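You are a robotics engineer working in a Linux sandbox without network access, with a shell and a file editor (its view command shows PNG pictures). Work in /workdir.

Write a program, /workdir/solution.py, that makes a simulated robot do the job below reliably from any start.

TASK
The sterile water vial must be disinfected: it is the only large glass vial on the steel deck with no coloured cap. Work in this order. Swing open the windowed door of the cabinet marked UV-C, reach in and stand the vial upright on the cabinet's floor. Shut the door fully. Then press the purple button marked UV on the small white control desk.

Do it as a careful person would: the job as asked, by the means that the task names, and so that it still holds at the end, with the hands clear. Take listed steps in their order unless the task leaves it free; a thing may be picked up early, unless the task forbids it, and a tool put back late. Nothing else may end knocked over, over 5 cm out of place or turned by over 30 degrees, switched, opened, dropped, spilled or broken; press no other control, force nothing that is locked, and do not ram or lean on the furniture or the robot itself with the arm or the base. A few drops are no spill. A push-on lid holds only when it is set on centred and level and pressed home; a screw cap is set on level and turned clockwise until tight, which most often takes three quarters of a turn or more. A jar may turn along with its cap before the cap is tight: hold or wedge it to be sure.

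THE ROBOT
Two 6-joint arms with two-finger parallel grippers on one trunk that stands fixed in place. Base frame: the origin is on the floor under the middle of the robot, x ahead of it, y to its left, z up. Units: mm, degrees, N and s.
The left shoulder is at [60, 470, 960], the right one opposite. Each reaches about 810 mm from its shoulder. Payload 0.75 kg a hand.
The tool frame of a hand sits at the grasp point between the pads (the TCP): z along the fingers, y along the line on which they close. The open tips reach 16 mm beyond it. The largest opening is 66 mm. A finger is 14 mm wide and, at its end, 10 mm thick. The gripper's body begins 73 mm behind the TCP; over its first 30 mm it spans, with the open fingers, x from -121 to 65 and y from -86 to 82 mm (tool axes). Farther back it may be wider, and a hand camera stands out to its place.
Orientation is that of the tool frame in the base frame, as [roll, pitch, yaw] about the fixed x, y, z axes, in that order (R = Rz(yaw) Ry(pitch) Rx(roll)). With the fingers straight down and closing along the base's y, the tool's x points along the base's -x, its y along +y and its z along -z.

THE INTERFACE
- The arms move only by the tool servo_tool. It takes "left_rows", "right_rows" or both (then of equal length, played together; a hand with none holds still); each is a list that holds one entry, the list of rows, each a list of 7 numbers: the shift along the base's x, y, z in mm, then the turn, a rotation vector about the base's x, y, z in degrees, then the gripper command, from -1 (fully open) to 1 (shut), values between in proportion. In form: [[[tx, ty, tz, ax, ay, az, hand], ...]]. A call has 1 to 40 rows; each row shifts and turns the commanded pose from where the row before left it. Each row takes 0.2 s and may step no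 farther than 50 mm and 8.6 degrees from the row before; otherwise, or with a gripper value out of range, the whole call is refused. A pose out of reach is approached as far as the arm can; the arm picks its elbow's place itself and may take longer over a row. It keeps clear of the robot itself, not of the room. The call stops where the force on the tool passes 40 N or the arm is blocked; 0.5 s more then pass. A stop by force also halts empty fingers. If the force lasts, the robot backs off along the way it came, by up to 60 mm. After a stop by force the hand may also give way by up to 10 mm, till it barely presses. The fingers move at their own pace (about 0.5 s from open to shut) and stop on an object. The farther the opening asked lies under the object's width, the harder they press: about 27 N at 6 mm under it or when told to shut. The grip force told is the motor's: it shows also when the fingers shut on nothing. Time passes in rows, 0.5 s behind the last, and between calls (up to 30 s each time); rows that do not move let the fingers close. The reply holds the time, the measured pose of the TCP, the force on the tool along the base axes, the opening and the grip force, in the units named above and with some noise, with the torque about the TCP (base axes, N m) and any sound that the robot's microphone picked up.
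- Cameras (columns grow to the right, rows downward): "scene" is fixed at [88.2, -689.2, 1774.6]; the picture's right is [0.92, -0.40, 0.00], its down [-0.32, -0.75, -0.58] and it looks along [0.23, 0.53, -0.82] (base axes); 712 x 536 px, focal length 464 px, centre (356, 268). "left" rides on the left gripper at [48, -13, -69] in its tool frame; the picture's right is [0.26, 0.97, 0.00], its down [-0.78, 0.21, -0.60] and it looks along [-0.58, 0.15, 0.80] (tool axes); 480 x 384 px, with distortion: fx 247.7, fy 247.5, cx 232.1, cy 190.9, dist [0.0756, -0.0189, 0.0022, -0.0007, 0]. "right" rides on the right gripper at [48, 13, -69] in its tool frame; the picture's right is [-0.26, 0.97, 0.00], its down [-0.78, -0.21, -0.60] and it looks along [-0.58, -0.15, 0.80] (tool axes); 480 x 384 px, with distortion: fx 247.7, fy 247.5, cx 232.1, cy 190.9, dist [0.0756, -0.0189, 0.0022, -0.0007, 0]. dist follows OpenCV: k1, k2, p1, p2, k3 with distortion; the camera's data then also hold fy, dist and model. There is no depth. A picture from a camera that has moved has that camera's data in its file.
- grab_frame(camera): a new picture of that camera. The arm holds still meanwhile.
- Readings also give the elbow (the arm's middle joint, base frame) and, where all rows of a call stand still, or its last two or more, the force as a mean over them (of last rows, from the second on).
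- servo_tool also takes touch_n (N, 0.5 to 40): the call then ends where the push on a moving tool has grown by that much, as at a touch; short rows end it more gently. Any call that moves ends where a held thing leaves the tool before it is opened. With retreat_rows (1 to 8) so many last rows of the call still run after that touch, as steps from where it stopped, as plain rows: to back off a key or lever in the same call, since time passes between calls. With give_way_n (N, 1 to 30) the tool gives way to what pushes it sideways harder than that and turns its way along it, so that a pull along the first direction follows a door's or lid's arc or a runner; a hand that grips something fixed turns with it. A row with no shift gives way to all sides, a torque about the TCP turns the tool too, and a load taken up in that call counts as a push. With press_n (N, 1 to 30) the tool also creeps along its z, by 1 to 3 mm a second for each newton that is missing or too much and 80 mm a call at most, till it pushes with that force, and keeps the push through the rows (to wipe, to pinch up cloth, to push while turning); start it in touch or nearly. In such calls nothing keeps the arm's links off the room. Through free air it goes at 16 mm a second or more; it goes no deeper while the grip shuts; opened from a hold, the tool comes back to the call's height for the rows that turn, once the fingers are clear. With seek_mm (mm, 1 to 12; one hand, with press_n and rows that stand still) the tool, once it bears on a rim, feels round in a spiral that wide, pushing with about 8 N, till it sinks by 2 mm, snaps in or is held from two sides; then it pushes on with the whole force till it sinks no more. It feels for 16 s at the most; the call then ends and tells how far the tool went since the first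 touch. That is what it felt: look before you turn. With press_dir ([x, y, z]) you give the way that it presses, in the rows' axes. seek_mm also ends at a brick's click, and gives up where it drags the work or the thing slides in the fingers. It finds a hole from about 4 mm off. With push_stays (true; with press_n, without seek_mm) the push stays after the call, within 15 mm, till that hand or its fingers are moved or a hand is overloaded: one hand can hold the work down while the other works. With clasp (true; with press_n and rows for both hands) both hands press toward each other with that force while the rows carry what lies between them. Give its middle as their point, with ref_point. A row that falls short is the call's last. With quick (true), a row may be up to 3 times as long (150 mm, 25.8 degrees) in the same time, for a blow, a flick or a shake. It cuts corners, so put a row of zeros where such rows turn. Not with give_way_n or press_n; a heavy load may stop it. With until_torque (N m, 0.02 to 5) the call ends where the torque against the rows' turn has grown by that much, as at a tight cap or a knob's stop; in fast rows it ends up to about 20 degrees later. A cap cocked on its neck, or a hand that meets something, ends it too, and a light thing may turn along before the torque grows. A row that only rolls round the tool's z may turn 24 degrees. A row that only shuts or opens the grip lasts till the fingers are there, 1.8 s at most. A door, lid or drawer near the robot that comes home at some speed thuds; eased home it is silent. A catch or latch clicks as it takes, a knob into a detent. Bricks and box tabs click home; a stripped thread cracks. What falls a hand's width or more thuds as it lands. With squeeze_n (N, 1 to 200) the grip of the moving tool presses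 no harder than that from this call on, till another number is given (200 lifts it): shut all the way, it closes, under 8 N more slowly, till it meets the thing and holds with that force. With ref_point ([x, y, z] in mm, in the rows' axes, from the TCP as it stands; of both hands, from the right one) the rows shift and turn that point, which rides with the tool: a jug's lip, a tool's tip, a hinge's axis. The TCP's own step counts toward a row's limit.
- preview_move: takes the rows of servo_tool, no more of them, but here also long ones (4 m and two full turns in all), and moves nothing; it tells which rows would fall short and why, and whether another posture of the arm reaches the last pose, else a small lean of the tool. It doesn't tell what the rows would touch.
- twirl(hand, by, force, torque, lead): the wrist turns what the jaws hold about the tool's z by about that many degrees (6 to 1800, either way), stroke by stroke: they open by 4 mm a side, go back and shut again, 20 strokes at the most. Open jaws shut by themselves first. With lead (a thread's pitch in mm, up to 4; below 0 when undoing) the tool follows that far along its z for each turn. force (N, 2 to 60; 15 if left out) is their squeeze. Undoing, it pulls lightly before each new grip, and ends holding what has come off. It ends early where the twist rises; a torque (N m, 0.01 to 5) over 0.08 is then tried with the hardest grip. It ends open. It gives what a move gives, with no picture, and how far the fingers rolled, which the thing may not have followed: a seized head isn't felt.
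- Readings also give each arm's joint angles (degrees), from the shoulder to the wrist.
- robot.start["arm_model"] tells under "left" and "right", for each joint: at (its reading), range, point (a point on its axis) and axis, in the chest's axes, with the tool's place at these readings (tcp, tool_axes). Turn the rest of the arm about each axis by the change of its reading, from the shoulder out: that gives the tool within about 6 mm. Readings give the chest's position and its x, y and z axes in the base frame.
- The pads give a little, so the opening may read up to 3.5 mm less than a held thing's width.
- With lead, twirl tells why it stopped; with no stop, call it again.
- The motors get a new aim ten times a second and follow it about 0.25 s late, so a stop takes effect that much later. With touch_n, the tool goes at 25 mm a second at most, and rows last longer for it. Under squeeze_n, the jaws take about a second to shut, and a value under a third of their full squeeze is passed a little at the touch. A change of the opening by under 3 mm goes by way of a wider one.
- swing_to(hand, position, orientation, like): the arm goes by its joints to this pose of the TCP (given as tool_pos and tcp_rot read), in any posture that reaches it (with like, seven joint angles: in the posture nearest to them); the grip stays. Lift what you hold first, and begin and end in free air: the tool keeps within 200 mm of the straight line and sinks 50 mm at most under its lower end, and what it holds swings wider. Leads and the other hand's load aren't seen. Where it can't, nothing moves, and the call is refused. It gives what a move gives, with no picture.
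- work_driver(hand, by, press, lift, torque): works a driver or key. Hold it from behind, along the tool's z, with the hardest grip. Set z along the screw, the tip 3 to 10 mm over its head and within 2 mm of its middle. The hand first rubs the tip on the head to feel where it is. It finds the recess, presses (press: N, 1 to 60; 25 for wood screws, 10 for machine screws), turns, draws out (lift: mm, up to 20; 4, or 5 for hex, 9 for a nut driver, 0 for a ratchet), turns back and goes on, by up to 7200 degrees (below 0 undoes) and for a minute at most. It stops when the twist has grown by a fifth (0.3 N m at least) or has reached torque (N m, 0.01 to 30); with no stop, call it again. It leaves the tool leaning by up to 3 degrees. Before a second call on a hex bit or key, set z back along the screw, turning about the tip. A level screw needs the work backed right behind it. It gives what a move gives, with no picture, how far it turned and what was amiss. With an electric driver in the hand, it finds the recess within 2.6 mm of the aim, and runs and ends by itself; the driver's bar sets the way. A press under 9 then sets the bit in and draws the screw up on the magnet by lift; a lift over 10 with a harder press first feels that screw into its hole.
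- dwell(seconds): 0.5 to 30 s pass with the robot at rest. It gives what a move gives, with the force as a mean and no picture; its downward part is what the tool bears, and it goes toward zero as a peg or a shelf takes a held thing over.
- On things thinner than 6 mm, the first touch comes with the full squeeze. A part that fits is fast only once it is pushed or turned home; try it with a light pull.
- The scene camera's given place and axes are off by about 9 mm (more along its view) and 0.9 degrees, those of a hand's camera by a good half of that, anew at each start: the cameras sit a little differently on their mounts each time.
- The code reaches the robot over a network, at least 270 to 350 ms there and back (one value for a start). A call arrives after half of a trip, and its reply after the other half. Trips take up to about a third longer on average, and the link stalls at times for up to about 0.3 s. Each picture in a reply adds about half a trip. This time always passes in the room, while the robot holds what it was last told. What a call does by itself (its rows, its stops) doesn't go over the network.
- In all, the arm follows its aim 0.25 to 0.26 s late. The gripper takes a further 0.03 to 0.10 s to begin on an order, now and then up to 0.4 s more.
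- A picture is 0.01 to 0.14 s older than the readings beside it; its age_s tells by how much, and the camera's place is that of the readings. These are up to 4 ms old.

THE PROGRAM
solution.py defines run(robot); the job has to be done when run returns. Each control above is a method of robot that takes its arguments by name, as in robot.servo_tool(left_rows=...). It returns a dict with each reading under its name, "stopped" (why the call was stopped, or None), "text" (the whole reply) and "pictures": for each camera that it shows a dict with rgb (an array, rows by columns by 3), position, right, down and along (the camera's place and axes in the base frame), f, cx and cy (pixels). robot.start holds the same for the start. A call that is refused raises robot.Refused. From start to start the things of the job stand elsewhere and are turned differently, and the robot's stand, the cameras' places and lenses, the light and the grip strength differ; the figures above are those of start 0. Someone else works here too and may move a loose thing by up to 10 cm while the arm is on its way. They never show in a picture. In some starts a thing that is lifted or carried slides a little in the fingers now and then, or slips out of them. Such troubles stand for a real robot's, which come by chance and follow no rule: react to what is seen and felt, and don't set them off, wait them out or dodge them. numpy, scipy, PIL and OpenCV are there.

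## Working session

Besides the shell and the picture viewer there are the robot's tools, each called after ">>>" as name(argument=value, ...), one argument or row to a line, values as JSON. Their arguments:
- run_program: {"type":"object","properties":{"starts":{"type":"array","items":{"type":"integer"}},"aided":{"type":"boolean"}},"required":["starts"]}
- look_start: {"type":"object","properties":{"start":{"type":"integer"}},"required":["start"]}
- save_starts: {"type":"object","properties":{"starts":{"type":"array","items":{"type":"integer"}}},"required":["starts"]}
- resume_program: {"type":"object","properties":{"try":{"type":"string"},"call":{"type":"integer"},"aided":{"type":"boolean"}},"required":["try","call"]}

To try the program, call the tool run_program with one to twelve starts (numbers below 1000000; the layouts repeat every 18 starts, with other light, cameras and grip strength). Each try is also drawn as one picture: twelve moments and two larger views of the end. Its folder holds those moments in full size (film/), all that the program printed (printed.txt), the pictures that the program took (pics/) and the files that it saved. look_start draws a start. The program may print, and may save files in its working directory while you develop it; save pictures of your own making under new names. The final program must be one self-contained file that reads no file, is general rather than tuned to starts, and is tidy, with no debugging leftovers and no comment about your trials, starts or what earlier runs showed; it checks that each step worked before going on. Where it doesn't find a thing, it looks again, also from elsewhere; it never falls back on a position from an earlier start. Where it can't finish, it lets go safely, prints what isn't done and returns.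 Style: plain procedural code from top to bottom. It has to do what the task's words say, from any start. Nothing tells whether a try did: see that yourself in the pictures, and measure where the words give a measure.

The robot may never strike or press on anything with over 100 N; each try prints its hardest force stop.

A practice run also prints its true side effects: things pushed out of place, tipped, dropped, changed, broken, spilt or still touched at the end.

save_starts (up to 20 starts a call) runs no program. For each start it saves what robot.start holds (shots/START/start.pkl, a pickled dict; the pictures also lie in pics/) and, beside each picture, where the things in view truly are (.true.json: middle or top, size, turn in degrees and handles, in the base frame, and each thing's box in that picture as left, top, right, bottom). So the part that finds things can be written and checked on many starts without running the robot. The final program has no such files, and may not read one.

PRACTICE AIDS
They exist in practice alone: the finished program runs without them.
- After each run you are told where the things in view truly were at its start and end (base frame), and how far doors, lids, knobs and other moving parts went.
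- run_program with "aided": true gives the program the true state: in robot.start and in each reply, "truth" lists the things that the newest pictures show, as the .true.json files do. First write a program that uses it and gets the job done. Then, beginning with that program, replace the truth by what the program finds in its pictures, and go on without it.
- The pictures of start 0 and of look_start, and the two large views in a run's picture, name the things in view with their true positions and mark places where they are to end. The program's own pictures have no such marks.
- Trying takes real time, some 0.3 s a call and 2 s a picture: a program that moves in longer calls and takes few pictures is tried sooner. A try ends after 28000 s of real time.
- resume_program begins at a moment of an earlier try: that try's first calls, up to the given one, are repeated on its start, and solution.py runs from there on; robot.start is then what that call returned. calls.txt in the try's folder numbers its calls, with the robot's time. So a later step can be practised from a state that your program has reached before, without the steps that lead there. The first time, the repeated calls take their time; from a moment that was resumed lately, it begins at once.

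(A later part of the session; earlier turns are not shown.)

>>> run_program(
  starts=[120001,120002,120003,120004,120005,120006,120007,120008,120009,120010,120011,120012],
  aided=true,
)

```text
start 120001: the program ran to its end; ended at 145 s after 75 calls; force stops 0; side effects: none; picture: runs/023_start120001/film.png
truly, at the start (base frame, mm): ultraviolet cabinet door middle [500.0, -135.0, 930.0], turned to 0.0 degrees (shut 0.0, open 120.0); sterile water vial middle [360.0, 124.0, 833.0], turned 31.0 degrees; ultraviolet start button middle [511.0, 136.0, 822.0], slid to -0.0 (shut 0.0, open 4.0); label print button middle [511.0, 96.0, 822.0], slid to -0.0 (shut 0.0, open 4.0); carousel index button middle [511.0, 177.0, 822.0], slid to -0.0 (shut 0.0, open 4.0); right mixer button middle [511.0, 218.0, 822.0], slid to -0.0 (shut 0.0, open 4.0); left mixer button middle [511.0, 259.0, 822.0], slid to -0.0 (shut 0.0, open 4.0); mix time dial middle [573.0, 160.0, 828.0], turned to -60.0 degrees (shut -60.0, open 60.0); cell power switch middle [583.0, 250.0, 838.0], turned to 22.0 degrees (shut -22.0, open 22.0); spray bottle trigger middle [695.0, 160.0, 960.0], turned to -0.0 degrees (shut 0.0, open 20.0)
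truly, at the end (base frame, mm): ultraviolet cabinet door middle [347.0, -254.0, 930.0], turned to 80.6 degrees (shut 0.0, open 120.0); sterile water vial middle [397.0, -33.0, 833.0], turned 42.0 degrees; ultraviolet start button middle [511.0, 136.0, 822.0], slid to -0.0 (shut 0.0, open 4.0); carousel index button middle [511.0, 177.0, 822.0], slid to -0.0 (shut 0.0, open 4.0); label print button middle [511.0, 96.0, 822.0], slid to -0.0 (shut 0.0, open 4.0); mix time dial middle [573.0, 160.0, 828.0], turned to -60.0 degrees (shut -60.0, open 60.0); spray bottle middle [700.0, 130.0, 892.0], turned -80.0 degrees
truly, parts that move: ultraviolet cabinet door turns from 0 (shut) to 120 (open) degrees: 0 at the start, 0 to 80.7 on the way, 80.6 at the end; ultraviolet start button slides from 0 (shut) to 4 (open) mm: -0 at the start, -0 to -0 on the way, -0 at the end; label print button slides from 0 (shut) to 4 (open) mm: -0 at the start, -0 to -0 on the way, -0 at the end; carousel index button slides from 0 (shut) to 4 (open) mm: -0 at the start, -0 to -0 on the way, -0 at the end; right mixer button slides from 0 (shut) to 4 (open) mm: -0 at the start, -0 to -0 on the way, -0 at the end; left mixer button slides from 0 (shut) to 4 (open) mm: -0 at the start, -0 to -0 on the way, -0 at the end; mix time dial turns from -60 (shut) to 60 (open) degrees: -60 at the start, -60 to -60 on the way, -60 at the end; cell power switch turns from -22 (shut) to 22 (open) degrees: 22 at the start, 22 to 22 on the way, 22 at the end
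Stopped: it found no way there; nothing moved. Not done: stand the vial inside, shut the door, press the UV button.

start 120002: the program ran to its end; ended at 221 s after 109 calls; force stops 0; side effects: none; picture: runs/023_start120002/film.png
truly, at the start (base frame, mm): ultraviolet cabinet door middle [550.0, -85.0, 930.0], turned to 0.0 degrees (shut 0.0, open 120.0); sterile water vial middle [320.0, 153.0, 833.0], turned 89.0 degrees; ultraviolet start button middle [561.0, 186.0, 822.0], slid to -0.0 (shut 0.0, open 4.0); label print button middle [561.0, 146.0, 822.0], slid to -0.0 (shut 0.0, open 4.0); carousel index button middle [561.0, 227.0, 822.0], slid to -0.0 (shut 0.0, open 4.0); right mixer button middle [561.0, 268.0, 822.0], slid to -0.0 (shut 0.0, open 4.0); left mixer button middle [561.0, 309.0, 822.0], slid to -0.0 (shut 0.0, open 4.0); mix time dial middle [623.0, 210.0, 828.0], turned to -60.0 degrees (shut -60.0, open 60.0); cell power switch middle [633.0, 300.0, 838.0], turned to 22.0 degrees (shut -22.0, open 22.0); flip cap middle [603.0, 432.0, 893.0], turned -96.0 degrees; right cell drawer middle [391.0, 80.0, 635.0], slid to 0.0 (shut 0.0, open 360.0); spray bottle trigger middle [745.0, 210.0, 960.0], turned to -0.0 degrees (shut 0.0, open 20.0)
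truly, at the end (base frame, mm): ultraviolet cabinet door middle [550.0, -85.0, 930.0], turned to -0.0 degrees (shut 0.0, open 120.0); ultraviolet start button middle [561.0, 186.0, 822.0], slid to -0.0 (shut 0.0, open 4.0); carousel index button middle [561.0, 227.0, 822.0], slid to -0.0 (shut 0.0, open 4.0); label print button middle [561.0, 146.0, 822.0], slid to -0.0 (shut 0.0, open 4.0); right mixer button middle [561.0, 268.0, 822.0], slid to -0.0 (shut 0.0, open 4.0); left mixer button middle [561.0, 309.0, 822.0], slid to -0.0 (shut 0.0, open 4.0); mix time dial middle [623.0, 210.0, 828.0], turned to -60.0 degrees (shut -60.0, open 60.0); cell power switch middle [633.0, 300.0, 838.0], turned to 22.0 degrees (shut -22.0, open 22.0); flip cap middle [603.0, 432.0, 893.0], turned -96.0 degrees; spray bottle trigger middle [745.0, 210.0, 960.0], turned to -0.0 degrees (shut 0.0, open 20.0); large meropenem vial middle [603.0, 432.0, 837.0], turned -96.0 degrees; flip cap middle [614.0, 500.0, 893.0], turned -111.0 degrees
truly, parts that move: ultraviolet cabinet door turns from 0 (shut) to 120 (open) degrees: 0 at the start, 0 to 80.5 on the way, -0 at the end; ultraviolet start button slides from 0 (shut) to 4 (open) mm: -0 at the start, -0 to 4 on the way, -0 at the end; label print button slides from 0 (shut) to 4 (open) mm: -0 at the start, -0 to -0 on the way, -0 at the end; carousel index button slides from 0 (shut) to 4 (open) mm: -0 at the start, -0 to -0 on the way, -0 at the end; right mixer button slides from 0 (shut) to 4 (open) mm: -0 at the start, -0 to -0 on the way, -0 at the end; left mixer button slides from 0 (shut) to 4 (open) mm: -0 at the start, -0 to -0 on the way, -0 at the end; mix time dial turns from -60 (shut) to 60 (open) degrees: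 -60 at the start, -60 to -60 on the way, -60 at the end; cell power switch turns from -22 (shut) to 22 (open) degrees: 22 at the start, 22 to 22 on the way, 22 at the end
The vial stands in the cabinet, the door is shut and the UV lamps are on.

start 120003: the program ran to its end; ended at 228 s after 111 calls; force stops 0; side effects: none; picture: runs/023_start120003/film.png
truly, at the start (base frame, mm): ultraviolet cabinet door middle [550.0, -85.0, 930.0], turned to 0.0 degrees (shut 0.0, open 120.0); sterile water vial middle [327.0, 169.0, 833.0], turned 2.0 degrees; ultraviolet start button middle [561.0, 186.0, 822.0], slid to -0.0 (shut 0.0, open 4.0); label print button middle [561.0, 146.0, 822.0], slid to -0.0 (shut 0.0, open 4.0); carousel index button middle [561.0, 227.0, 822.0], slid to -0.0 (shut 0.0, open 4.0); right mixer button middle [561.0, 268.0, 822.0], slid to -0.0 (shut 0.0, open 4.0); left mixer button middle [561.0, 309.0, 822.0], slid to -0.0 (shut 0.0, open 4.0); mix time dial middle [623.0, 210.0, 828.0], turned to -60.0 degrees (shut -60.0, open 60.0); cell power switch middle [633.0, 300.0, 838.0], turned to 22.0 degrees (shut -22.0, open 22.0); flip cap middle [603.0, 432.0, 893.0], turned -96.0 degrees; right cell drawer middle [391.0, 80.0, 635.0], slid to 0.0 (shut 0.0, open 360.0); spray bottle trigger middle [745.0, 210.0, 960.0], turned to -0.0 degrees (shut 0.0, open 20.0); large meropenem vial middle [603.0, 432.0, 837.0], turned -96.0 degrees
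truly, at the end (base frame, mm): ultraviolet cabinet door middle [550.0, -85.0, 930.0], turned to 0.0 degrees (shut 0.0, open 120.0); ultraviolet start button middle [561.0, 186.0, 822.0], slid to -0.0 (shut 0.0, open 4.0); carousel index button middle [561.0, 227.0, 822.0], slid to -0.0 (shut 0.0, open 4.0); label print button middle [561.0, 146.0, 822.0], slid to -0.0 (shut 0.0, open 4.0); right mixer button middle [561.0, 268.0, 822.0], slid to -0.0 (shut 0.0, open 4.0); left mixer button middle [561.0, 309.0, 822.0], slid to -0.0 (shut 0.0, open 4.0); mix time dial middle [623.0, 210.0, 828.0], turned to -60.0 degrees (shut -60.0, open 60.0); cell power switch middle [633.0, 300.0, 838.0], turned to 22.0 degrees (shut -22.0, open 22.0); flip cap middle [603.0, 432.0, 893.0], turned -96.0 degrees; spray bottle trigger middle [745.0, 210.0, 960.0], turned to -0.0 degrees (shut 0.0, open 20.0); large meropenem vial middle [603.0, 432.0, 837.0], turned -96.0 degrees; flip cap middle [614.0, 500.0, 893.0], turned -111.0 degrees
truly, parts that move: ultraviolet cabinet door turns from 0 (shut) to 120 (open) degrees: 0 at the start, 0 to 79.8 on the way, 0 at the end; ultraviolet start button slides from 0 (shut) to 4 (open) mm: -0 at the start, -0 to 4 on the way, -0 at the end; label print button slides from 0 (shut) to 4 (open) mm: -0 at the start, -0 to -0 on the way, -0 at the end; carousel index button slides from 0 (shut) to 4 (open) mm: -0 at the start, -0 to -0 on the way, -0 at the end; right mixer button slides from 0 (shut) to 4 (open) mm: -0 at the start, -0 to -0 on the way, -0 at the end; left mixer button slides from 0 (shut) to 4 (open) mm: -0 at the start, -0 to -0 on the way, -0 at the end; mix time dial turns from -60 (shut) to 60 (open) degrees: -60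 at the start, -60 to -60 on the way, -60 at the end; cell power switch turns from -22 (shut) to 22 (open) degrees: 22 at the start, 22 to 22 on the way, 22 at the end
The vial stands in the cabinet, the door is shut and the UV lamps are on.

start 120004: the program ran to its end; ended at 213 s after 106 calls; force stops 0; side effects: none; picture: runs/023_start120004/film.png
truly, at the start (base frame, mm): ultraviolet cabinet door middle [500.0, -135.0, 930.0], turned to 0.0 degrees (shut 0.0, open 120.0); sterile water vial middle [382.0, 304.0, 833.0], turned -136.0 degrees; ultraviolet start button middle [511.0, 137.0, 822.0], slid to -0.0 (shut 0.0, open 4.0); carousel index button middle [511.0, 177.0, 822.0], slid to -0.0 (shut 0.0, open 4.0); label print button middle [511.0, 96.0, 822.0], slid to -0.0 (shut 0.0, open 4.0); right mixer button middle [511.0, 218.0, 822.0], slid to -0.0 (shut 0.0, open 4.0); left mixer button middle [511.0, 259.0, 822.0], slid to -0.0 (shut 0.0, open 4.0); mix time dial middle [573.0, 160.0, 828.0], turned to -60.0 degrees (shut -60.0, open 60.0); cell power switch middle [583.0, 250.0, 838.0], turned to 22.0 degrees (shut -22.0, open 22.0); flip cap middle [553.0, 382.0, 893.0], turned -96.0 degrees; spray bottle trigger middle [695.0, 160.0, 960.0], turned to -0.0 degrees (shut 0.0, open 20.0); large meropenem vial middle [553.0, 382.0, 837.0], turned -96.0 degrees; flip cap middle [564.0, 450.0, 893.0], turned -111.0 degrees; spray bottle middle [700.0, 130.0, 892.0], turned -80.0 degrees; large ampicillin vial middle [564.0, 450.0, 837.0], turned -111.0 degrees
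truly, at the end (base frame, mm): ultraviolet cabinet door middle [500.0, -135.0, 930.0], turned to -0.0 degrees (shut 0.0, open 120.0); ultraviolet start button middle [511.0, 137.0, 822.0], slid to -0.0 (shut 0.0, open 4.0); carousel index button middle [511.0, 177.0, 822.0], slid to -0.0 (shut 0.0, open 4.0); label print button middle [511.0, 96.0, 822.0], slid to -0.0 (shut 0.0, open 4.0); right mixer button middle [511.0, 218.0, 822.0], slid to -0.0 (shut 0.0, open 4.0); left mixer button middle [511.0, 259.0, 822.0], slid to -0.0 (shut 0.0, open 4.0); mix time dial middle [573.0, 160.0, 828.0], turned to -60.0 degrees (shut -60.0, open 60.0); cell power switch middle [583.0, 250.0, 838.0], turned to 22.0 degrees (shut -22.0, open 22.0); flip cap middle [553.0, 382.0, 893.0], turned -96.0 degrees; spray bottle trigger middle [695.0, 160.0, 960.0], turned to -0.0 degrees (shut 0.0, open 20.0); large meropenem vial middle [553.0, 382.0, 837.0], turned -96.0 degrees; flip cap middle [564.0, 450.0, 893.0], turned -111.0 degrees
truly, parts that move: ultraviolet cabinet door turns from 0 (shut) to 120 (open) degrees: 0 at the start, 0 to 79.4 on the way, -0 at the end; ultraviolet start button slides from 0 (shut) to 4 (open) mm: -0 at the start, -0 to 4 on the way, -0 at the end; carousel index button slides from 0 (shut) to 4 (open) mm: -0 at the start, -0 to -0 on the way, -0 at the end; label print button slides from 0 (shut) to 4 (open) mm: -0 at the start, -0 to -0 on the way, -0 at the end; right mixer button slides from 0 (shut) to 4 (open) mm: -0 at the start, -0 to -0 on the way, -0 at the end; left mixer button slides from 0 (shut) to 4 (open) mm: -0 at the start, -0 to -0 on the way, -0 at the end; mix time dial turns from -60 (shut) to 60 (open) degrees: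 -60 at the start, -60 to -60 on the way, -60 at the end; cell power switch turns from -22 (shut) to 22 (open) degrees: 22 at the start, 22 to 22 on the way, 22 at the end
The vial stands in the cabinet, the door is shut and the UV lamps are on.

start 120005: the program ran to its end; ended at 213 s after 104 calls; force stops 0; side effects: none; picture: runs/023_start120005/film.png
truly, at the start (base frame, mm): ultraviolet cabinet door middle [550.0, -85.0, 930.0], turned to 0.0 degrees (shut 0.0, open 120.0); sterile water vial middle [431.0, 382.0, 833.0], turned 2.0 degrees; ultraviolet start button middle [561.0, 186.0, 822.0], slid to -0.0 (shut 0.0, open 4.0); label print button middle [561.0, 146.0, 822.0], slid to -0.0 (shut 0.0, open 4.0); carousel index button middle [561.0, 227.0, 822.0], slid to -0.0 (shut 0.0, open 4.0); right mixer button middle [561.0, 268.0, 822.0], slid to -0.0 (shut 0.0, open 4.0); left mixer button middle [561.0, 309.0, 822.0], slid to -0.0 (shut 0.0, open 4.0); mix time dial middle [623.0, 210.0, 828.0], turned to -60.0 degrees (shut -60.0, open 60.0); cell power switch middle [633.0, 300.0, 838.0], turned to 22.0 degrees (shut -22.0, open 22.0); flip cap middle [603.0, 432.0, 893.0], turned -96.0 degrees
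truly, at the end (base frame, mm): ultraviolet cabinet door middle [550.0, -85.0, 930.0], turned to -0.0 degrees (shut 0.0, open 120.0); ultraviolet start button middle [561.0, 186.0, 822.0], slid to -0.0 (shut 0.0, open 4.0); carousel index button middle [561.0, 227.0, 822.0], slid to -0.0 (shut 0.0, open 4.0); label print button middle [561.0, 146.0, 822.0], slid to -0.0 (shut 0.0, open 4.0); right mixer button middle [561.0, 268.0, 822.0], slid to -0.0 (shut 0.0, open 4.0); left mixer button middle [561.0, 309.0, 822.0], slid to -0.0 (shut 0.0, open 4.0); mix time dial middle [623.0, 210.0, 828.0], turned to -60.0 degrees (shut -60.0, open 60.0); cell power switch middle [633.0, 300.0, 838.0], turned to 22.0 degrees (shut -22.0, open 22.0); flip cap middle [603.0, 432.0, 893.0], turned -96.0 degrees; spray bottle trigger middle [745.0, 210.0, 960.0], turned to -0.0 degrees (shut 0.0, open 20.0); large meropenem vial middle [603.0, 432.0, 837.0], turned -96.0 degrees; flip cap middle [614.0, 500.0, 893.0], turned -111.0 degrees
truly, parts that move: ultraviolet cabinet door turns from 0 (shut) to 120 (open) degrees: 0 at the start, 0 to 79.8 on the way, -0 at the end; ultraviolet start button slides from 0 (shut) to 4 (open) mm: -0 at the start, -0 to 4 on the way, -0 at the end; label print button slides from 0 (shut) to 4 (open) mm: -0 at the start, -0 to -0 on the way, -0 at the end; carousel index button slides from 0 (shut) to 4 (open) mm: -0 at the start, -0 to -0 on the way, -0 at the end; right mixer button slides from 0 (shut) to 4 (open) mm: -0 at the start, -0 to -0 on the way, -0 at the end; left mixer button slides from 0 (shut) to 4 (open) mm: -0 at the start, -0 to -0 on the way, -0 at the end; mix time dial turns from -60 (shut) to 60 (open) degrees: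 -60 at the start, -60 to -60 on the way, -60 at the end; cell power switch turns from -22 (shut) to 22 (open) degrees: 22 at the start, 22 to 22 on the way, 22 at the end
The vial stands in the cabinet, the door is shut and the UV lamps are on.

start 120006: the program ran to its end; ended at 199 s after 96 calls; force stops 0; side effects: none; picture: runs/023_start120006/film.png
truly, at the start (base frame, mm): ultraviolet cabinet door middle [500.0, -35.0, 930.0], turned to 0.0 degrees (shut 0.0, open 120.0); sterile water vial middle [446.0, 392.0, 833.0], turned -94.0 degrees; ultraviolet start button middle [511.0, 237.0, 822.0], slid to -0.0 (shut 0.0, open 4.0); label print button middle [511.0, 196.0, 822.0], slid to -0.0 (shut 0.0, open 4.0); carousel index button middle [511.0, 277.0, 822.0], slid to -0.0 (shut 0.0, open 4.0); right mixer button middle [511.0, 318.0, 822.0], slid to -0.0 (shut 0.0, open 4.0); left mixer button middle [511.0, 359.0, 822.0], slid to -0.0 (shut 0.0, open 4.0); mix time dial middle [573.0, 260.0, 828.0], turned to -60.0 degrees (shut -60.0, open 60.0); spray bottle trigger middle [695.0, 260.0, 960.0], turned to -0.0 degrees (shut 0.0, open 20.0); cell power switch middle [583.0, 350.0, 838.0], turned to 22.0 degrees (shut -22.0, open 22.0)
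truly, at the end (base frame, mm): ultraviolet cabinet door middle [500.0, -35.0, 930.0], turned to -0.0 degrees (shut 0.0, open 120.0); ultraviolet start button middle [511.0, 237.0, 822.0], slid to -0.0 (shut 0.0, open 4.0); carousel index button middle [511.0, 277.0, 822.0], slid to -0.0 (shut 0.0, open 4.0); right mixer button middle [511.0, 318.0, 822.0], slid to -0.0 (shut 0.0, open 4.0); label print button middle [511.0, 196.0, 822.0], slid to -0.0 (shut 0.0, open 4.0); left mixer button middle [511.0, 359.0, 822.0], slid to -0.0 (shut 0.0, open 4.0); mix time dial middle [573.0, 260.0, 828.0], turned to -60.0 degrees (shut -60.0, open 60.0); cell power switch middle [583.0, 350.0, 838.0], turned to 22.0 degrees (shut -22.0, open 22.0); flip cap middle [553.0, 482.0, 893.0], turned -96.0 degrees; spray bottle trigger middle [695.0, 260.0, 960.0], turned to -0.0 degrees (shut 0.0, open 20.0); large meropenem vial middle [553.0, 482.0, 837.0], turned -96.0 degrees; flip cap middle [564.0, 550.0, 893.0], turned -111.0 degrees
truly, parts that move: ultraviolet cabinet door turns from 0 (shut) to 120 (open) degrees: 0 at the start, 0 to 79.9 on the way, -0 at the end; ultraviolet start button slides from 0 (shut) to 4 (open) mm: -0 at the start, -0 to 4 on the way, -0 at the end; label print button slides from 0 (shut) to 4 (open) mm: -0 at the start, -0 to -0 on the way, -0 at the end; carousel index button slides from 0 (shut) to 4 (open) mm: -0 at the start, -0 to -0 on the way, -0 at the end; right mixer button slides from 0 (shut) to 4 (open) mm: -0 at the start, -0 to -0 on the way, -0 at the end; left mixer button slides from 0 (shut) to 4 (open) mm: -0 at the start, -0 to -0 on the way, -0 at the end; mix time dial turns from -60 (shut) to 60 (open) degrees: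 -60 at the start, -60 to -60 on the way, -60 at the end; spray bottle trigger turns from 0 (shut) to 20 (open) degrees: -0 at the start, -0 to -0 on the way, -0 at the end
The vial stands in the cabinet, the door is shut and the UV lamps are on.

start 120007: the program ran to its end; ended at 199 s after 94 calls; force stops 0; side effects: none; picture: runs/023_start120007/film.png
truly, at the start (base frame, mm): ultraviolet cabinet door middle [500.0, 15.0, 930.0], turned to 0.0 degrees (shut 0.0, open 120.0); sterile water vial middle [277.0, 303.0, 833.0], turned 104.0 degrees; ultraviolet start button middle [511.0, 287.0, 822.0], slid to -0.0 (shut 0.0, open 4.0); label print button middle [511.0, 246.0, 822.0], slid to -0.0 (shut 0.0, open 4.0); carousel index button middle [511.0, 327.0, 822.0], slid to -0.0 (shut 0.0, open 4.0); right mixer button middle [511.0, 368.0, 822.0], slid to -0.0 (shut 0.0, open 4.0); mix time dial middle [573.0, 310.0, 828.0], turned to -60.0 degrees (shut -60.0, open 60.0); left mixer button middle [511.0, 409.0, 822.0], slid to -0.0 (shut 0.0, open 4.0); cell power switch middle [583.0, 400.0, 838.0], turned to 22.0 degrees (shut -22.0, open 22.0); spray bottle trigger middle [695.0, 310.0, 960.0], turned to -0.0 degrees (shut 0.0, open 20.0); flip cap middle [553.0, 532.0, 893.0], turned -96.0 degrees; spray bottle middle [700.0, 280.0, 892.0], turned -80.0 degrees; large meropenem vial middle [553.0, 532.0, 837.0], turned -96.0 degrees
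truly, at the end (base frame, mm): ultraviolet cabinet door middle [500.0, 15.0, 930.0], turned to 0.0 degrees (shut 0.0, open 120.0); ultraviolet start button middle [511.0, 287.0, 822.0], slid to -0.0 (shut 0.0, open 4.0); carousel index button middle [511.0, 327.0, 822.0], slid to -0.0 (shut 0.0, open 4.0); label print button middle [511.0, 246.0, 822.0], slid to -0.0 (shut 0.0, open 4.0); right mixer button middle [511.0, 368.0, 822.0], slid to -0.0 (shut 0.0, open 4.0); left mixer button middle [511.0, 409.0, 822.0], slid to -0.0 (shut 0.0, open 4.0); mix time dial middle [573.0, 310.0, 828.0], turned to -60.0 degrees (shut -60.0, open 60.0); cell power switch middle [583.0, 400.0, 838.0], turned to 22.0 degrees (shut -22.0, open 22.0); flip cap middle [553.0, 532.0, 893.0], turned -96.0 degrees; spray bottle trigger middle [695.0, 310.0, 960.0], turned to -0.0 degrees (shut 0.0, open 20.0); large meropenem vial middle [553.0, 532.0, 837.0], turned -96.0 degrees; flip cap middle [564.0, 600.0, 893.0], turned -111.0 degrees
truly, parts that move: ultraviolet cabinet door turns from 0 (shut) to 120 (open) degrees: 0 at the start, 0 to 81.3 on the way, 0 at the end; ultraviolet start button slides from 0 (shut) to 4 (open) mm: -0 at the start, -0 to 4 on the way, -0 at the end; label print button slides from 0 (shut) to 4 (open) mm: -0 at the start, -0 to -0 on the way, -0 at the end; carousel index button slides from 0 (shut) to 4 (open) mm: -0 at the start, -0 to -0 on the way, -0 at the end; right mixer button slides from 0 (shut) to 4 (open) mm: -0 at the start, -0 to -0 on the way, -0 at the end; mix time dial turns from -60 (shut) to 60 (open) degrees: -60 at the start, -60 to -60 on the way, -60 at the end; left mixer button slides from 0 (shut) to 4 (open) mm: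 -0 at the start, -0 to -0 on the way, -0 at the end; cell power switch turns from -22 (shut) to 22 (open) degrees: 22 at the start, 22 to 22 on the way, 22 at the end
The vial stands in the cabinet, the door is shut and the UV lamps are on.

start 120008: the program ran to its end; ended at 217 s after 111 calls; force stops 0; side effects: none; picture: runs/023_start120008/film.png
truly, at the start (base frame, mm): ultraviolet cabinet door middle [550.0, -85.0, 930.0], turned to 0.0 degrees (shut 0.0, open 120.0); sterile water vial middle [439.0, 251.0, 833.0], turned 93.0 degrees; ultraviolet start button middle [561.0, 186.0, 822.0], slid to -0.0 (shut 0.0, open 4.0); label print button middle [561.0, 146.0, 822.0], slid to -0.0 (shut 0.0, open 4.0); carousel index button middle [561.0, 227.0, 822.0], slid to -0.0 (shut 0.0, open 4.0); right mixer button middle [561.0, 268.0, 822.0], slid to -0.0 (shut 0.0, open 4.0); left mixer button middle [561.0, 309.0, 822.0], slid to -0.0 (shut 0.0, open 4.0); mix time dial middle [623.0, 210.0, 828.0], turned to -60.0 degrees (shut -60.0, open 60.0)
truly, at the end (base frame, mm): ultraviolet cabinet door middle [550.0, -85.0, 930.0], turned to -0.0 degrees (shut 0.0, open 120.0); ultraviolet start button middle [561.0, 186.0, 822.0], slid to -0.0 (shut 0.0, open 4.0); carousel index button middle [561.0, 227.0, 822.0], slid to -0.0 (shut 0.0, open 4.0); label print button middle [561.0, 146.0, 822.0], slid to -0.0 (shut 0.0, open 4.0); right mixer button middle [561.0, 268.0, 822.0], slid to -0.0 (shut 0.0, open 4.0); left mixer button middle [561.0, 309.0, 822.0], slid to -0.0 (shut 0.0, open 4.0); mix time dial middle [623.0, 210.0, 828.0], turned to -60.0 degrees (shut -60.0, open 60.0); cell power switch middle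 [633.0, 300.0, 838.0], turned to 22.0 degrees (shut -22.0, open 22.0); flip cap middle [603.0, 432.0, 893.0], turned -96.0 degrees; spray bottle trigger middle [745.0, 210.0, 960.0], turned to -0.0 degrees (shut 0.0, open 20.0); large meropenem vial middle [603.0, 432.0, 837.0], turned -96.0 degrees; flip cap middle [614.0, 500.0, 893.0], turned -111.0 degrees
truly, parts that move: ultraviolet cabinet door turns from 0 (shut) to 120 (open) degrees: 0 at the start, 0 to 79.3 on the way, -0 at the end; ultraviolet start button slides from 0 (shut) to 4 (open) mm: -0 at the start, -0 to 3 on the way, -0 at the end; label print button slides from 0 (shut) to 4 (open) mm: -0 at the start, -0 to -0 on the way, -0 at the end; carousel index button slides from 0 (shut) to 4 (open) mm: -0 at the start, -0 to -0 on the way, -0 at the end; right mixer button slides from 0 (shut) to 4 (open) mm: -0 at the start, -0 to -0 on the way, -0 at the end; left mixer button slides from 0 (shut) to 4 (open) mm: -0 at the start, -0 to -0 on the way, -0 at the end; mix time dial turns from -60 (shut) to 60 (open) degrees: -60 at the start, -60 to -60 on the way, -60 at the end; cell power switch turns from -22 (shut) to 22 (open) degrees: 22 at the start, 22 to 22 on the way, 22 at the end
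The vial stands in the cabinet, the door is shut and the UV lamps are on.

start 120009: the program ran to its end; ended at 211 s after 103 calls; force stops 0; side effects: none; picture: runs/023_start120009/film.png
truly, at the start (base frame, mm): ultraviolet cabinet door middle [500.0, 15.0, 930.0], turned to 0.0 degrees (shut 0.0, open 120.0); sterile water vial middle [376.0, 460.0, 833.0], turned 132.0 degrees; ultraviolet start button middle [511.0, 287.0, 822.0], slid to -0.0 (shut 0.0, open 4.0); label print button middle [511.0, 246.0, 822.0], slid to -0.0 (shut 0.0, open 4.0); carousel index button middle [511.0, 327.0, 822.0], slid to -0.0 (shut 0.0, open 4.0); right mixer button middle [511.0, 368.0, 822.0], slid to -0.0 (shut 0.0, open 4.0); left mixer button middle [511.0, 409.0, 822.0], slid to -0.0 (shut 0.0, open 4.0); mix time dial middle [573.0, 310.0, 828.0], turned to -60.0 degrees (shut -60.0, open 60.0); spray bottle trigger middle [695.0, 310.0, 960.0], turned to -0.0 degrees (shut 0.0, open 20.0); cell power switch middle [583.0, 400.0, 838.0], turned to 22.0 degrees (shut -22.0, open 22.0); flip cap middle [553.0, 532.0, 893.0], turned -96.0 degrees
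truly, at the end (base frame, mm): ultraviolet cabinet door middle [500.0, 15.0, 930.0], turned to -0.0 degrees (shut 0.0, open 120.0); ultraviolet start button middle [511.0, 287.0, 822.0], slid to -0.0 (shut 0.0, open 4.0); carousel index button middle [511.0, 327.0, 822.0], slid to -0.0 (shut 0.0, open 4.0); label print button middle [511.0, 246.0, 822.0], slid to -0.0 (shut 0.0, open 4.0); right mixer button middle [511.0, 368.0, 822.0], slid to -0.0 (shut 0.0, open 4.0); left mixer button middle [511.0, 409.0, 822.0], slid to -0.0 (shut 0.0, open 4.0); mix time dial middle [573.0, 310.0, 828.0], turned to -60.0 degrees (shut -60.0, open 60.0); cell power switch middle [583.0, 400.0, 838.0], turned to 22.0 degrees (shut -22.0, open 22.0); flip cap middle [553.0, 532.0, 893.0], turned -96.0 degrees; spray bottle trigger middle [695.0, 310.0, 960.0], turned to -0.0 degrees (shut 0.0, open 20.0); large meropenem vial middle [553.0, 532.0, 837.0], turned -96.0 degrees; flip cap middle [564.0, 600.0, 893.0], turned -111.0 degrees
truly, parts that move: ultraviolet cabinet door turns from 0 (shut) to 120 (open) degrees: 0 at the start, 0 to 80.5 on the way, -0 at the end; ultraviolet start button slides from 0 (shut) to 4 (open) mm: -0 at the start, -0 to 4 on the way, -0 at the end; label print button slides from 0 (shut) to 4 (open) mm: -0 at the start, -0 to -0 on the way, -0 at the end; carousel index button slides from 0 (shut) to 4 (open) mm: -0 at the start, -0 to -0 on the way, -0 at the end; right mixer button slides from 0 (shut) to 4 (open) mm: -0 at the start, -0 to -0 on the way, -0 at the end; left mixer button slides from 0 (shut) to 4 (open) mm: -0 at the start, -0 to -0 on the way, -0 at the end; mix time dial turns from -60 (shut) to 60 (open) degrees: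 -60 at the start, -60 to -60 on the way, -60 at the end; spray bottle trigger turns from 0 (shut) to 20 (open) degrees: -0 at the start, -0 to -0 on the way, -0 at the end
The vial stands in the cabinet, the door is shut and the UV lamps are on.

start 120010: the program ran to its end; ended at 218 s after 107 calls; force stops 0; side effects: none; picture: runs/023_start120010/film.png
truly, at the start (base frame, mm): ultraviolet cabinet door middle [500.0, -135.0, 930.0], turned to 0.0 degrees (shut 0.0, open 120.0); sterile water vial middle [446.0, 241.0, 833.0], turned 21.0 degrees; ultraviolet start button middle [511.0, 137.0, 822.0], slid to -0.0 (shut 0.0, open 4.0); label print button middle [511.0, 96.0, 822.0], slid to -0.0 (shut 0.0, open 4.0); carousel index button middle [511.0, 177.0, 822.0], slid to -0.0 (shut 0.0, open 4.0); right mixer button middle [511.0, 218.0, 822.0], slid to -0.0 (shut 0.0, open 4.0); left mixer button middle [511.0, 259.0, 822.0], slid to -0.0 (shut 0.0, open 4.0); mix time dial middle [573.0, 160.0, 828.0], turned to -60.0 degrees (shut -60.0, open 60.0); cell power switch middle [583.0, 250.0, 838.0], turned to 22.0 degrees (shut -22.0, open 22.0); spray bottle trigger middle [695.0, 160.0, 960.0], turned to -0.0 degrees (shut 0.0, open 20.0); flip cap middle [553.0, 382.0, 893.0], turned -96.0 degrees; spray bottle middle [700.0, 130.0, 892.0], turned -80.0 degrees; large meropenem vial middle [553.0, 382.0, 837.0], turned -96.0 degrees; right cell drawer middle [340.0, 30.0, 635.0], slid to 0.0 (shut 0.0, open 360.0); flip cap middle [564.0, 450.0, 893.0], turned -111.0 degrees
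truly, at the end (base frame, mm): ultraviolet cabinet door middle [500.0, -135.0, 930.0], turned to -0.0 degrees (shut 0.0, open 120.0); ultraviolet start button middle [511.0, 137.0, 822.0], slid to -0.0 (shut 0.0, open 4.0); carousel index button middle [511.0, 177.0, 822.0], slid to -0.0 (shut 0.0, open 4.0); label print button middle [511.0, 96.0, 822.0], slid to -0.0 (shut 0.0, open 4.0); right mixer button middle [511.0, 218.0, 822.0], slid to -0.0 (shut 0.0, open 4.0); left mixer button middle [511.0, 259.0, 822.0], slid to -0.0 (shut 0.0, open 4.0); mix time dial middle [573.0, 160.0, 828.0], turned to -60.0 degrees (shut -60.0, open 60.0); cell power switch middle [583.0, 250.0, 838.0], turned to 22.0 degrees (shut -22.0, open 22.0); flip cap middle [553.0, 382.0, 893.0], turned -96.0 degrees; spray bottle trigger middle [695.0, 160.0, 960.0], turned to -0.0 degrees (shut 0.0, open 20.0); large meropenem vial middle [553.0, 382.0, 837.0], turned -96.0 degrees; flip cap middle [564.0, 450.0, 893.0], turned -111.0 degrees
truly, parts that move: ultraviolet cabinet door turns from 0 (shut) to 120 (open) degrees: 0 at the start, 0 to 80.3 on the way, -0 at the end; ultraviolet start button slides from 0 (shut) to 4 (open) mm: -0 at the start, -0 to 4 on the way, -0 at the end; label print button slides from 0 (shut) to 4 (open) mm: -0 at the start, -0 to -0 on the way, -0 at the end; carousel index button slides from 0 (shut) to 4 (open) mm: -0 at the start, -0 to -0 on the way, -0 at the end; right mixer button slides from 0 (shut) to 4 (open) mm: -0 at the start, -0 to -0 on the way, -0 at the end; left mixer button slides from 0 (shut) to 4 (open) mm: -0 at the start, -0 to -0 on the way, -0 at the end; mix time dial turns from -60 (shut) to 60 (open) degrees: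 -60 at the start, -60 to -60 on the way, -60 at the end; cell power switch turns from -22 (shut) to 22 (open) degrees: 22 at the start, 22 to 22 on the way, 22 at the end
The vial stands in the cabinet, the door is shut and the UV lamps are on.

start 120011: the program ran to its end; ended at 193 s after 93 calls; force stops 0; side effects: none; picture: runs/023_start120011/film.png
truly, at the start (base frame, mm): ultraviolet cabinet door middle [500.0, -35.0, 930.0], turned to 0.0 degrees (shut 0.0, open 120.0); sterile water vial middle [337.0, 431.0, 833.0], turned -79.0 degrees; ultraviolet start button middle [511.0, 236.0, 822.0], slid to -0.0 (shut 0.0, open 4.0); label print button middle [511.0, 196.0, 822.0], slid to -0.0 (shut 0.0, open 4.0); carousel index button middle [511.0, 277.0, 822.0], slid to -0.0 (shut 0.0, open 4.0); right mixer button middle [511.0, 318.0, 822.0], slid to -0.0 (shut 0.0, open 4.0); left mixer button middle [511.0, 359.0, 822.0], slid to -0.0 (shut 0.0, open 4.0); mix time dial middle [573.0, 260.0, 828.0], turned to -60.0 degrees (shut -60.0, open 60.0); cell power switch middle [583.0, 350.0, 838.0], turned to 22.0 degrees (shut -22.0, open 22.0); spray bottle trigger middle [695.0, 260.0, 960.0], turned to -0.0 degrees (shut 0.0, open 20.0); flip cap middle [553.0, 482.0, 893.0], turned -96.0 degrees; large meropenem vial middle [553.0, 482.0, 837.0], turned -96.0 degrees; spray bottle middle [700.0, 230.0, 892.0], turned -80.0 degrees; flip cap middle [564.0, 550.0, 893.0], turned -111.0 degrees; right cell drawer middle [341.0, 130.0, 635.0], slid to 0.0 (shut 0.0, open 360.0); large ampicillin vial middle [564.0, 550.0, 837.0], turned -111.0 degrees
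truly, at the end (base frame, mm): ultraviolet cabinet door middle [500.0, -35.0, 930.0], turned to -0.0 degrees (shut 0.0, open 120.0); ultraviolet start button middle [511.0, 236.0, 822.0], slid to -0.0 (shut 0.0, open 4.0); carousel index button middle [511.0, 277.0, 822.0], slid to -0.0 (shut 0.0, open 4.0); right mixer button middle [511.0, 318.0, 822.0], slid to -0.0 (shut 0.0, open 4.0); label print button middle [511.0, 196.0, 822.0], slid to -0.0 (shut 0.0, open 4.0); left mixer button middle [511.0, 359.0, 822.0], slid to -0.0 (shut 0.0, open 4.0); mix time dial middle [573.0, 260.0, 828.0], turned to -60.0 degrees (shut -60.0, open 60.0); cell power switch middle [583.0, 350.0, 838.0], turned to 22.0 degrees (shut -22.0, open 22.0); flip cap middle [553.0, 482.0, 893.0], turned -96.0 degrees; spray bottle trigger middle [695.0, 260.0, 960.0], turned to -0.0 degrees (shut 0.0, open 20.0); large meropenem vial middle [553.0, 482.0, 837.0], turned -96.0 degrees; flip cap middle [564.0, 550.0, 893.0], turned -111.0 degrees
truly, parts that move: ultraviolet cabinet door turns from 0 (shut) to 120 (open) degrees: 0 at the start, 0 to 80.8 on the way, -0 at the end; ultraviolet start button slides from 0 (shut) to 4 (open) mm: -0 at the start, -0 to 4 on the way, -0 at the end; label print button slides from 0 (shut) to 4 (open) mm: -0 at the start, -0 to -0 on the way, -0 at the end; carousel index button slides from 0 (shut) to 4 (open) mm: -0 at the start, -0 to -0 on the way, -0 at the end; right mixer button slides from 0 (shut) to 4 (open) mm: -0 at the start, -0 to -0 on the way, -0 at the end; left mixer button slides from 0 (shut) to 4 (open) mm: -0 at the start, -0 to -0 on the way, -0 at the end; mix time dial turns from -60 (shut) to 60 (open) degrees: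 -60 at the start, -60 to -60 on the way, -60 at the end; cell power switch turns from -22 (shut) to 22 (open) degrees: 22 at the start, 22 to 22 on the way, 22 at the end
The vial stands in the cabinet, the door is shut and the UV lamps are on.

start 120012: the program ran to its end; ended at 191 s after 98 calls; force stops 0; side effects: none; picture: runs/023_start120012/film.png
truly, at the start (base frame, mm): ultraviolet cabinet door middle [500.0, 15.0, 930.0], turned to 0.0 degrees (shut 0.0, open 120.0); sterile water vial middle [407.0, 402.0, 833.0], turned 118.0 degrees; ultraviolet start button middle [511.0, 287.0, 822.0], slid to -0.0 (shut 0.0, open 4.0); label print button middle [511.0, 246.0, 822.0], slid to -0.0 (shut 0.0, open 4.0); carousel index button middle [511.0, 327.0, 822.0], slid to -0.0 (shut 0.0, open 4.0); right mixer button middle [511.0, 368.0, 822.0], slid to -0.0 (shut 0.0, open 4.0); left mixer button middle [511.0, 409.0, 822.0], slid to -0.0 (shut 0.0, open 4.0); mix time dial middle [573.0, 310.0, 828.0], turned to -60.0 degrees (shut -60.0, open 60.0)
truly, at the end (base frame, mm): ultraviolet cabinet door middle [500.0, 15.0, 930.0], turned to 0.0 degrees (shut 0.0, open 120.0); ultraviolet start button middle [511.0, 287.0, 822.0], slid to -0.0 (shut 0.0, open 4.0); carousel index button middle [511.0, 327.0, 822.0], slid to -0.0 (shut 0.0, open 4.0); label print button middle [511.0, 246.0, 822.0], slid to -0.0 (shut 0.0, open 4.0); right mixer button middle [511.0, 368.0, 822.0], slid to -0.0 (shut 0.0, open 4.0); left mixer button middle [511.0, 409.0, 822.0], slid to -0.0 (shut 0.0, open 4.0); mix time dial middle [573.0, 310.0, 828.0], turned to -60.0 degrees (shut -60.0, open 60.0); cell power switch middle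 [583.0, 400.0, 838.0], turned to 22.0 degrees (shut -22.0, open 22.0); flip cap middle [553.0, 532.0, 893.0], turned -96.0 degrees; spray bottle trigger middle [695.0, 310.0, 960.0], turned to -0.0 degrees (shut 0.0, open 20.0); large meropenem vial middle [553.0, 532.0, 837.0], turned -96.0 degrees; flip cap middle [564.0, 600.0, 893.0], turned -111.0 degrees
truly, parts that move: ultraviolet cabinet door turns from 0 (shut) to 120 (open) degrees: 0 at the start, 0 to 81.1 on the way, 0 at the end; ultraviolet start button slides from 0 (shut) to 4 (open) mm: -0 at the start, -0 to 4 on the way, -0 at the end; label print button slides from 0 (shut) to 4 (open) mm: -0 at the start, -0 to -0 on the way, -0 at the end; carousel index button slides from 0 (shut) to 4 (open) mm: -0 at the start, -0 to -0 on the way, -0 at the end; right mixer button slides from 0 (shut) to 4 (open) mm: -0 at the start, -0 to -0 on the way, -0 at the end; left mixer button slides from 0 (shut) to 4 (open) mm: -0 at the start, -0 to -0 on the way, -0 at the end; mix time dial turns from -60 (shut) to 60 (open) degrees: -60 at the start, -60 to -60 on the way, -60 at the end; cell power switch turns from -22 (shut) to 22 (open) degrees: 22 at the start, 22 to 22 on the way, 22 at the end
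The vial stands in the cabinet, the door is shut and the UV lamps are on.
```

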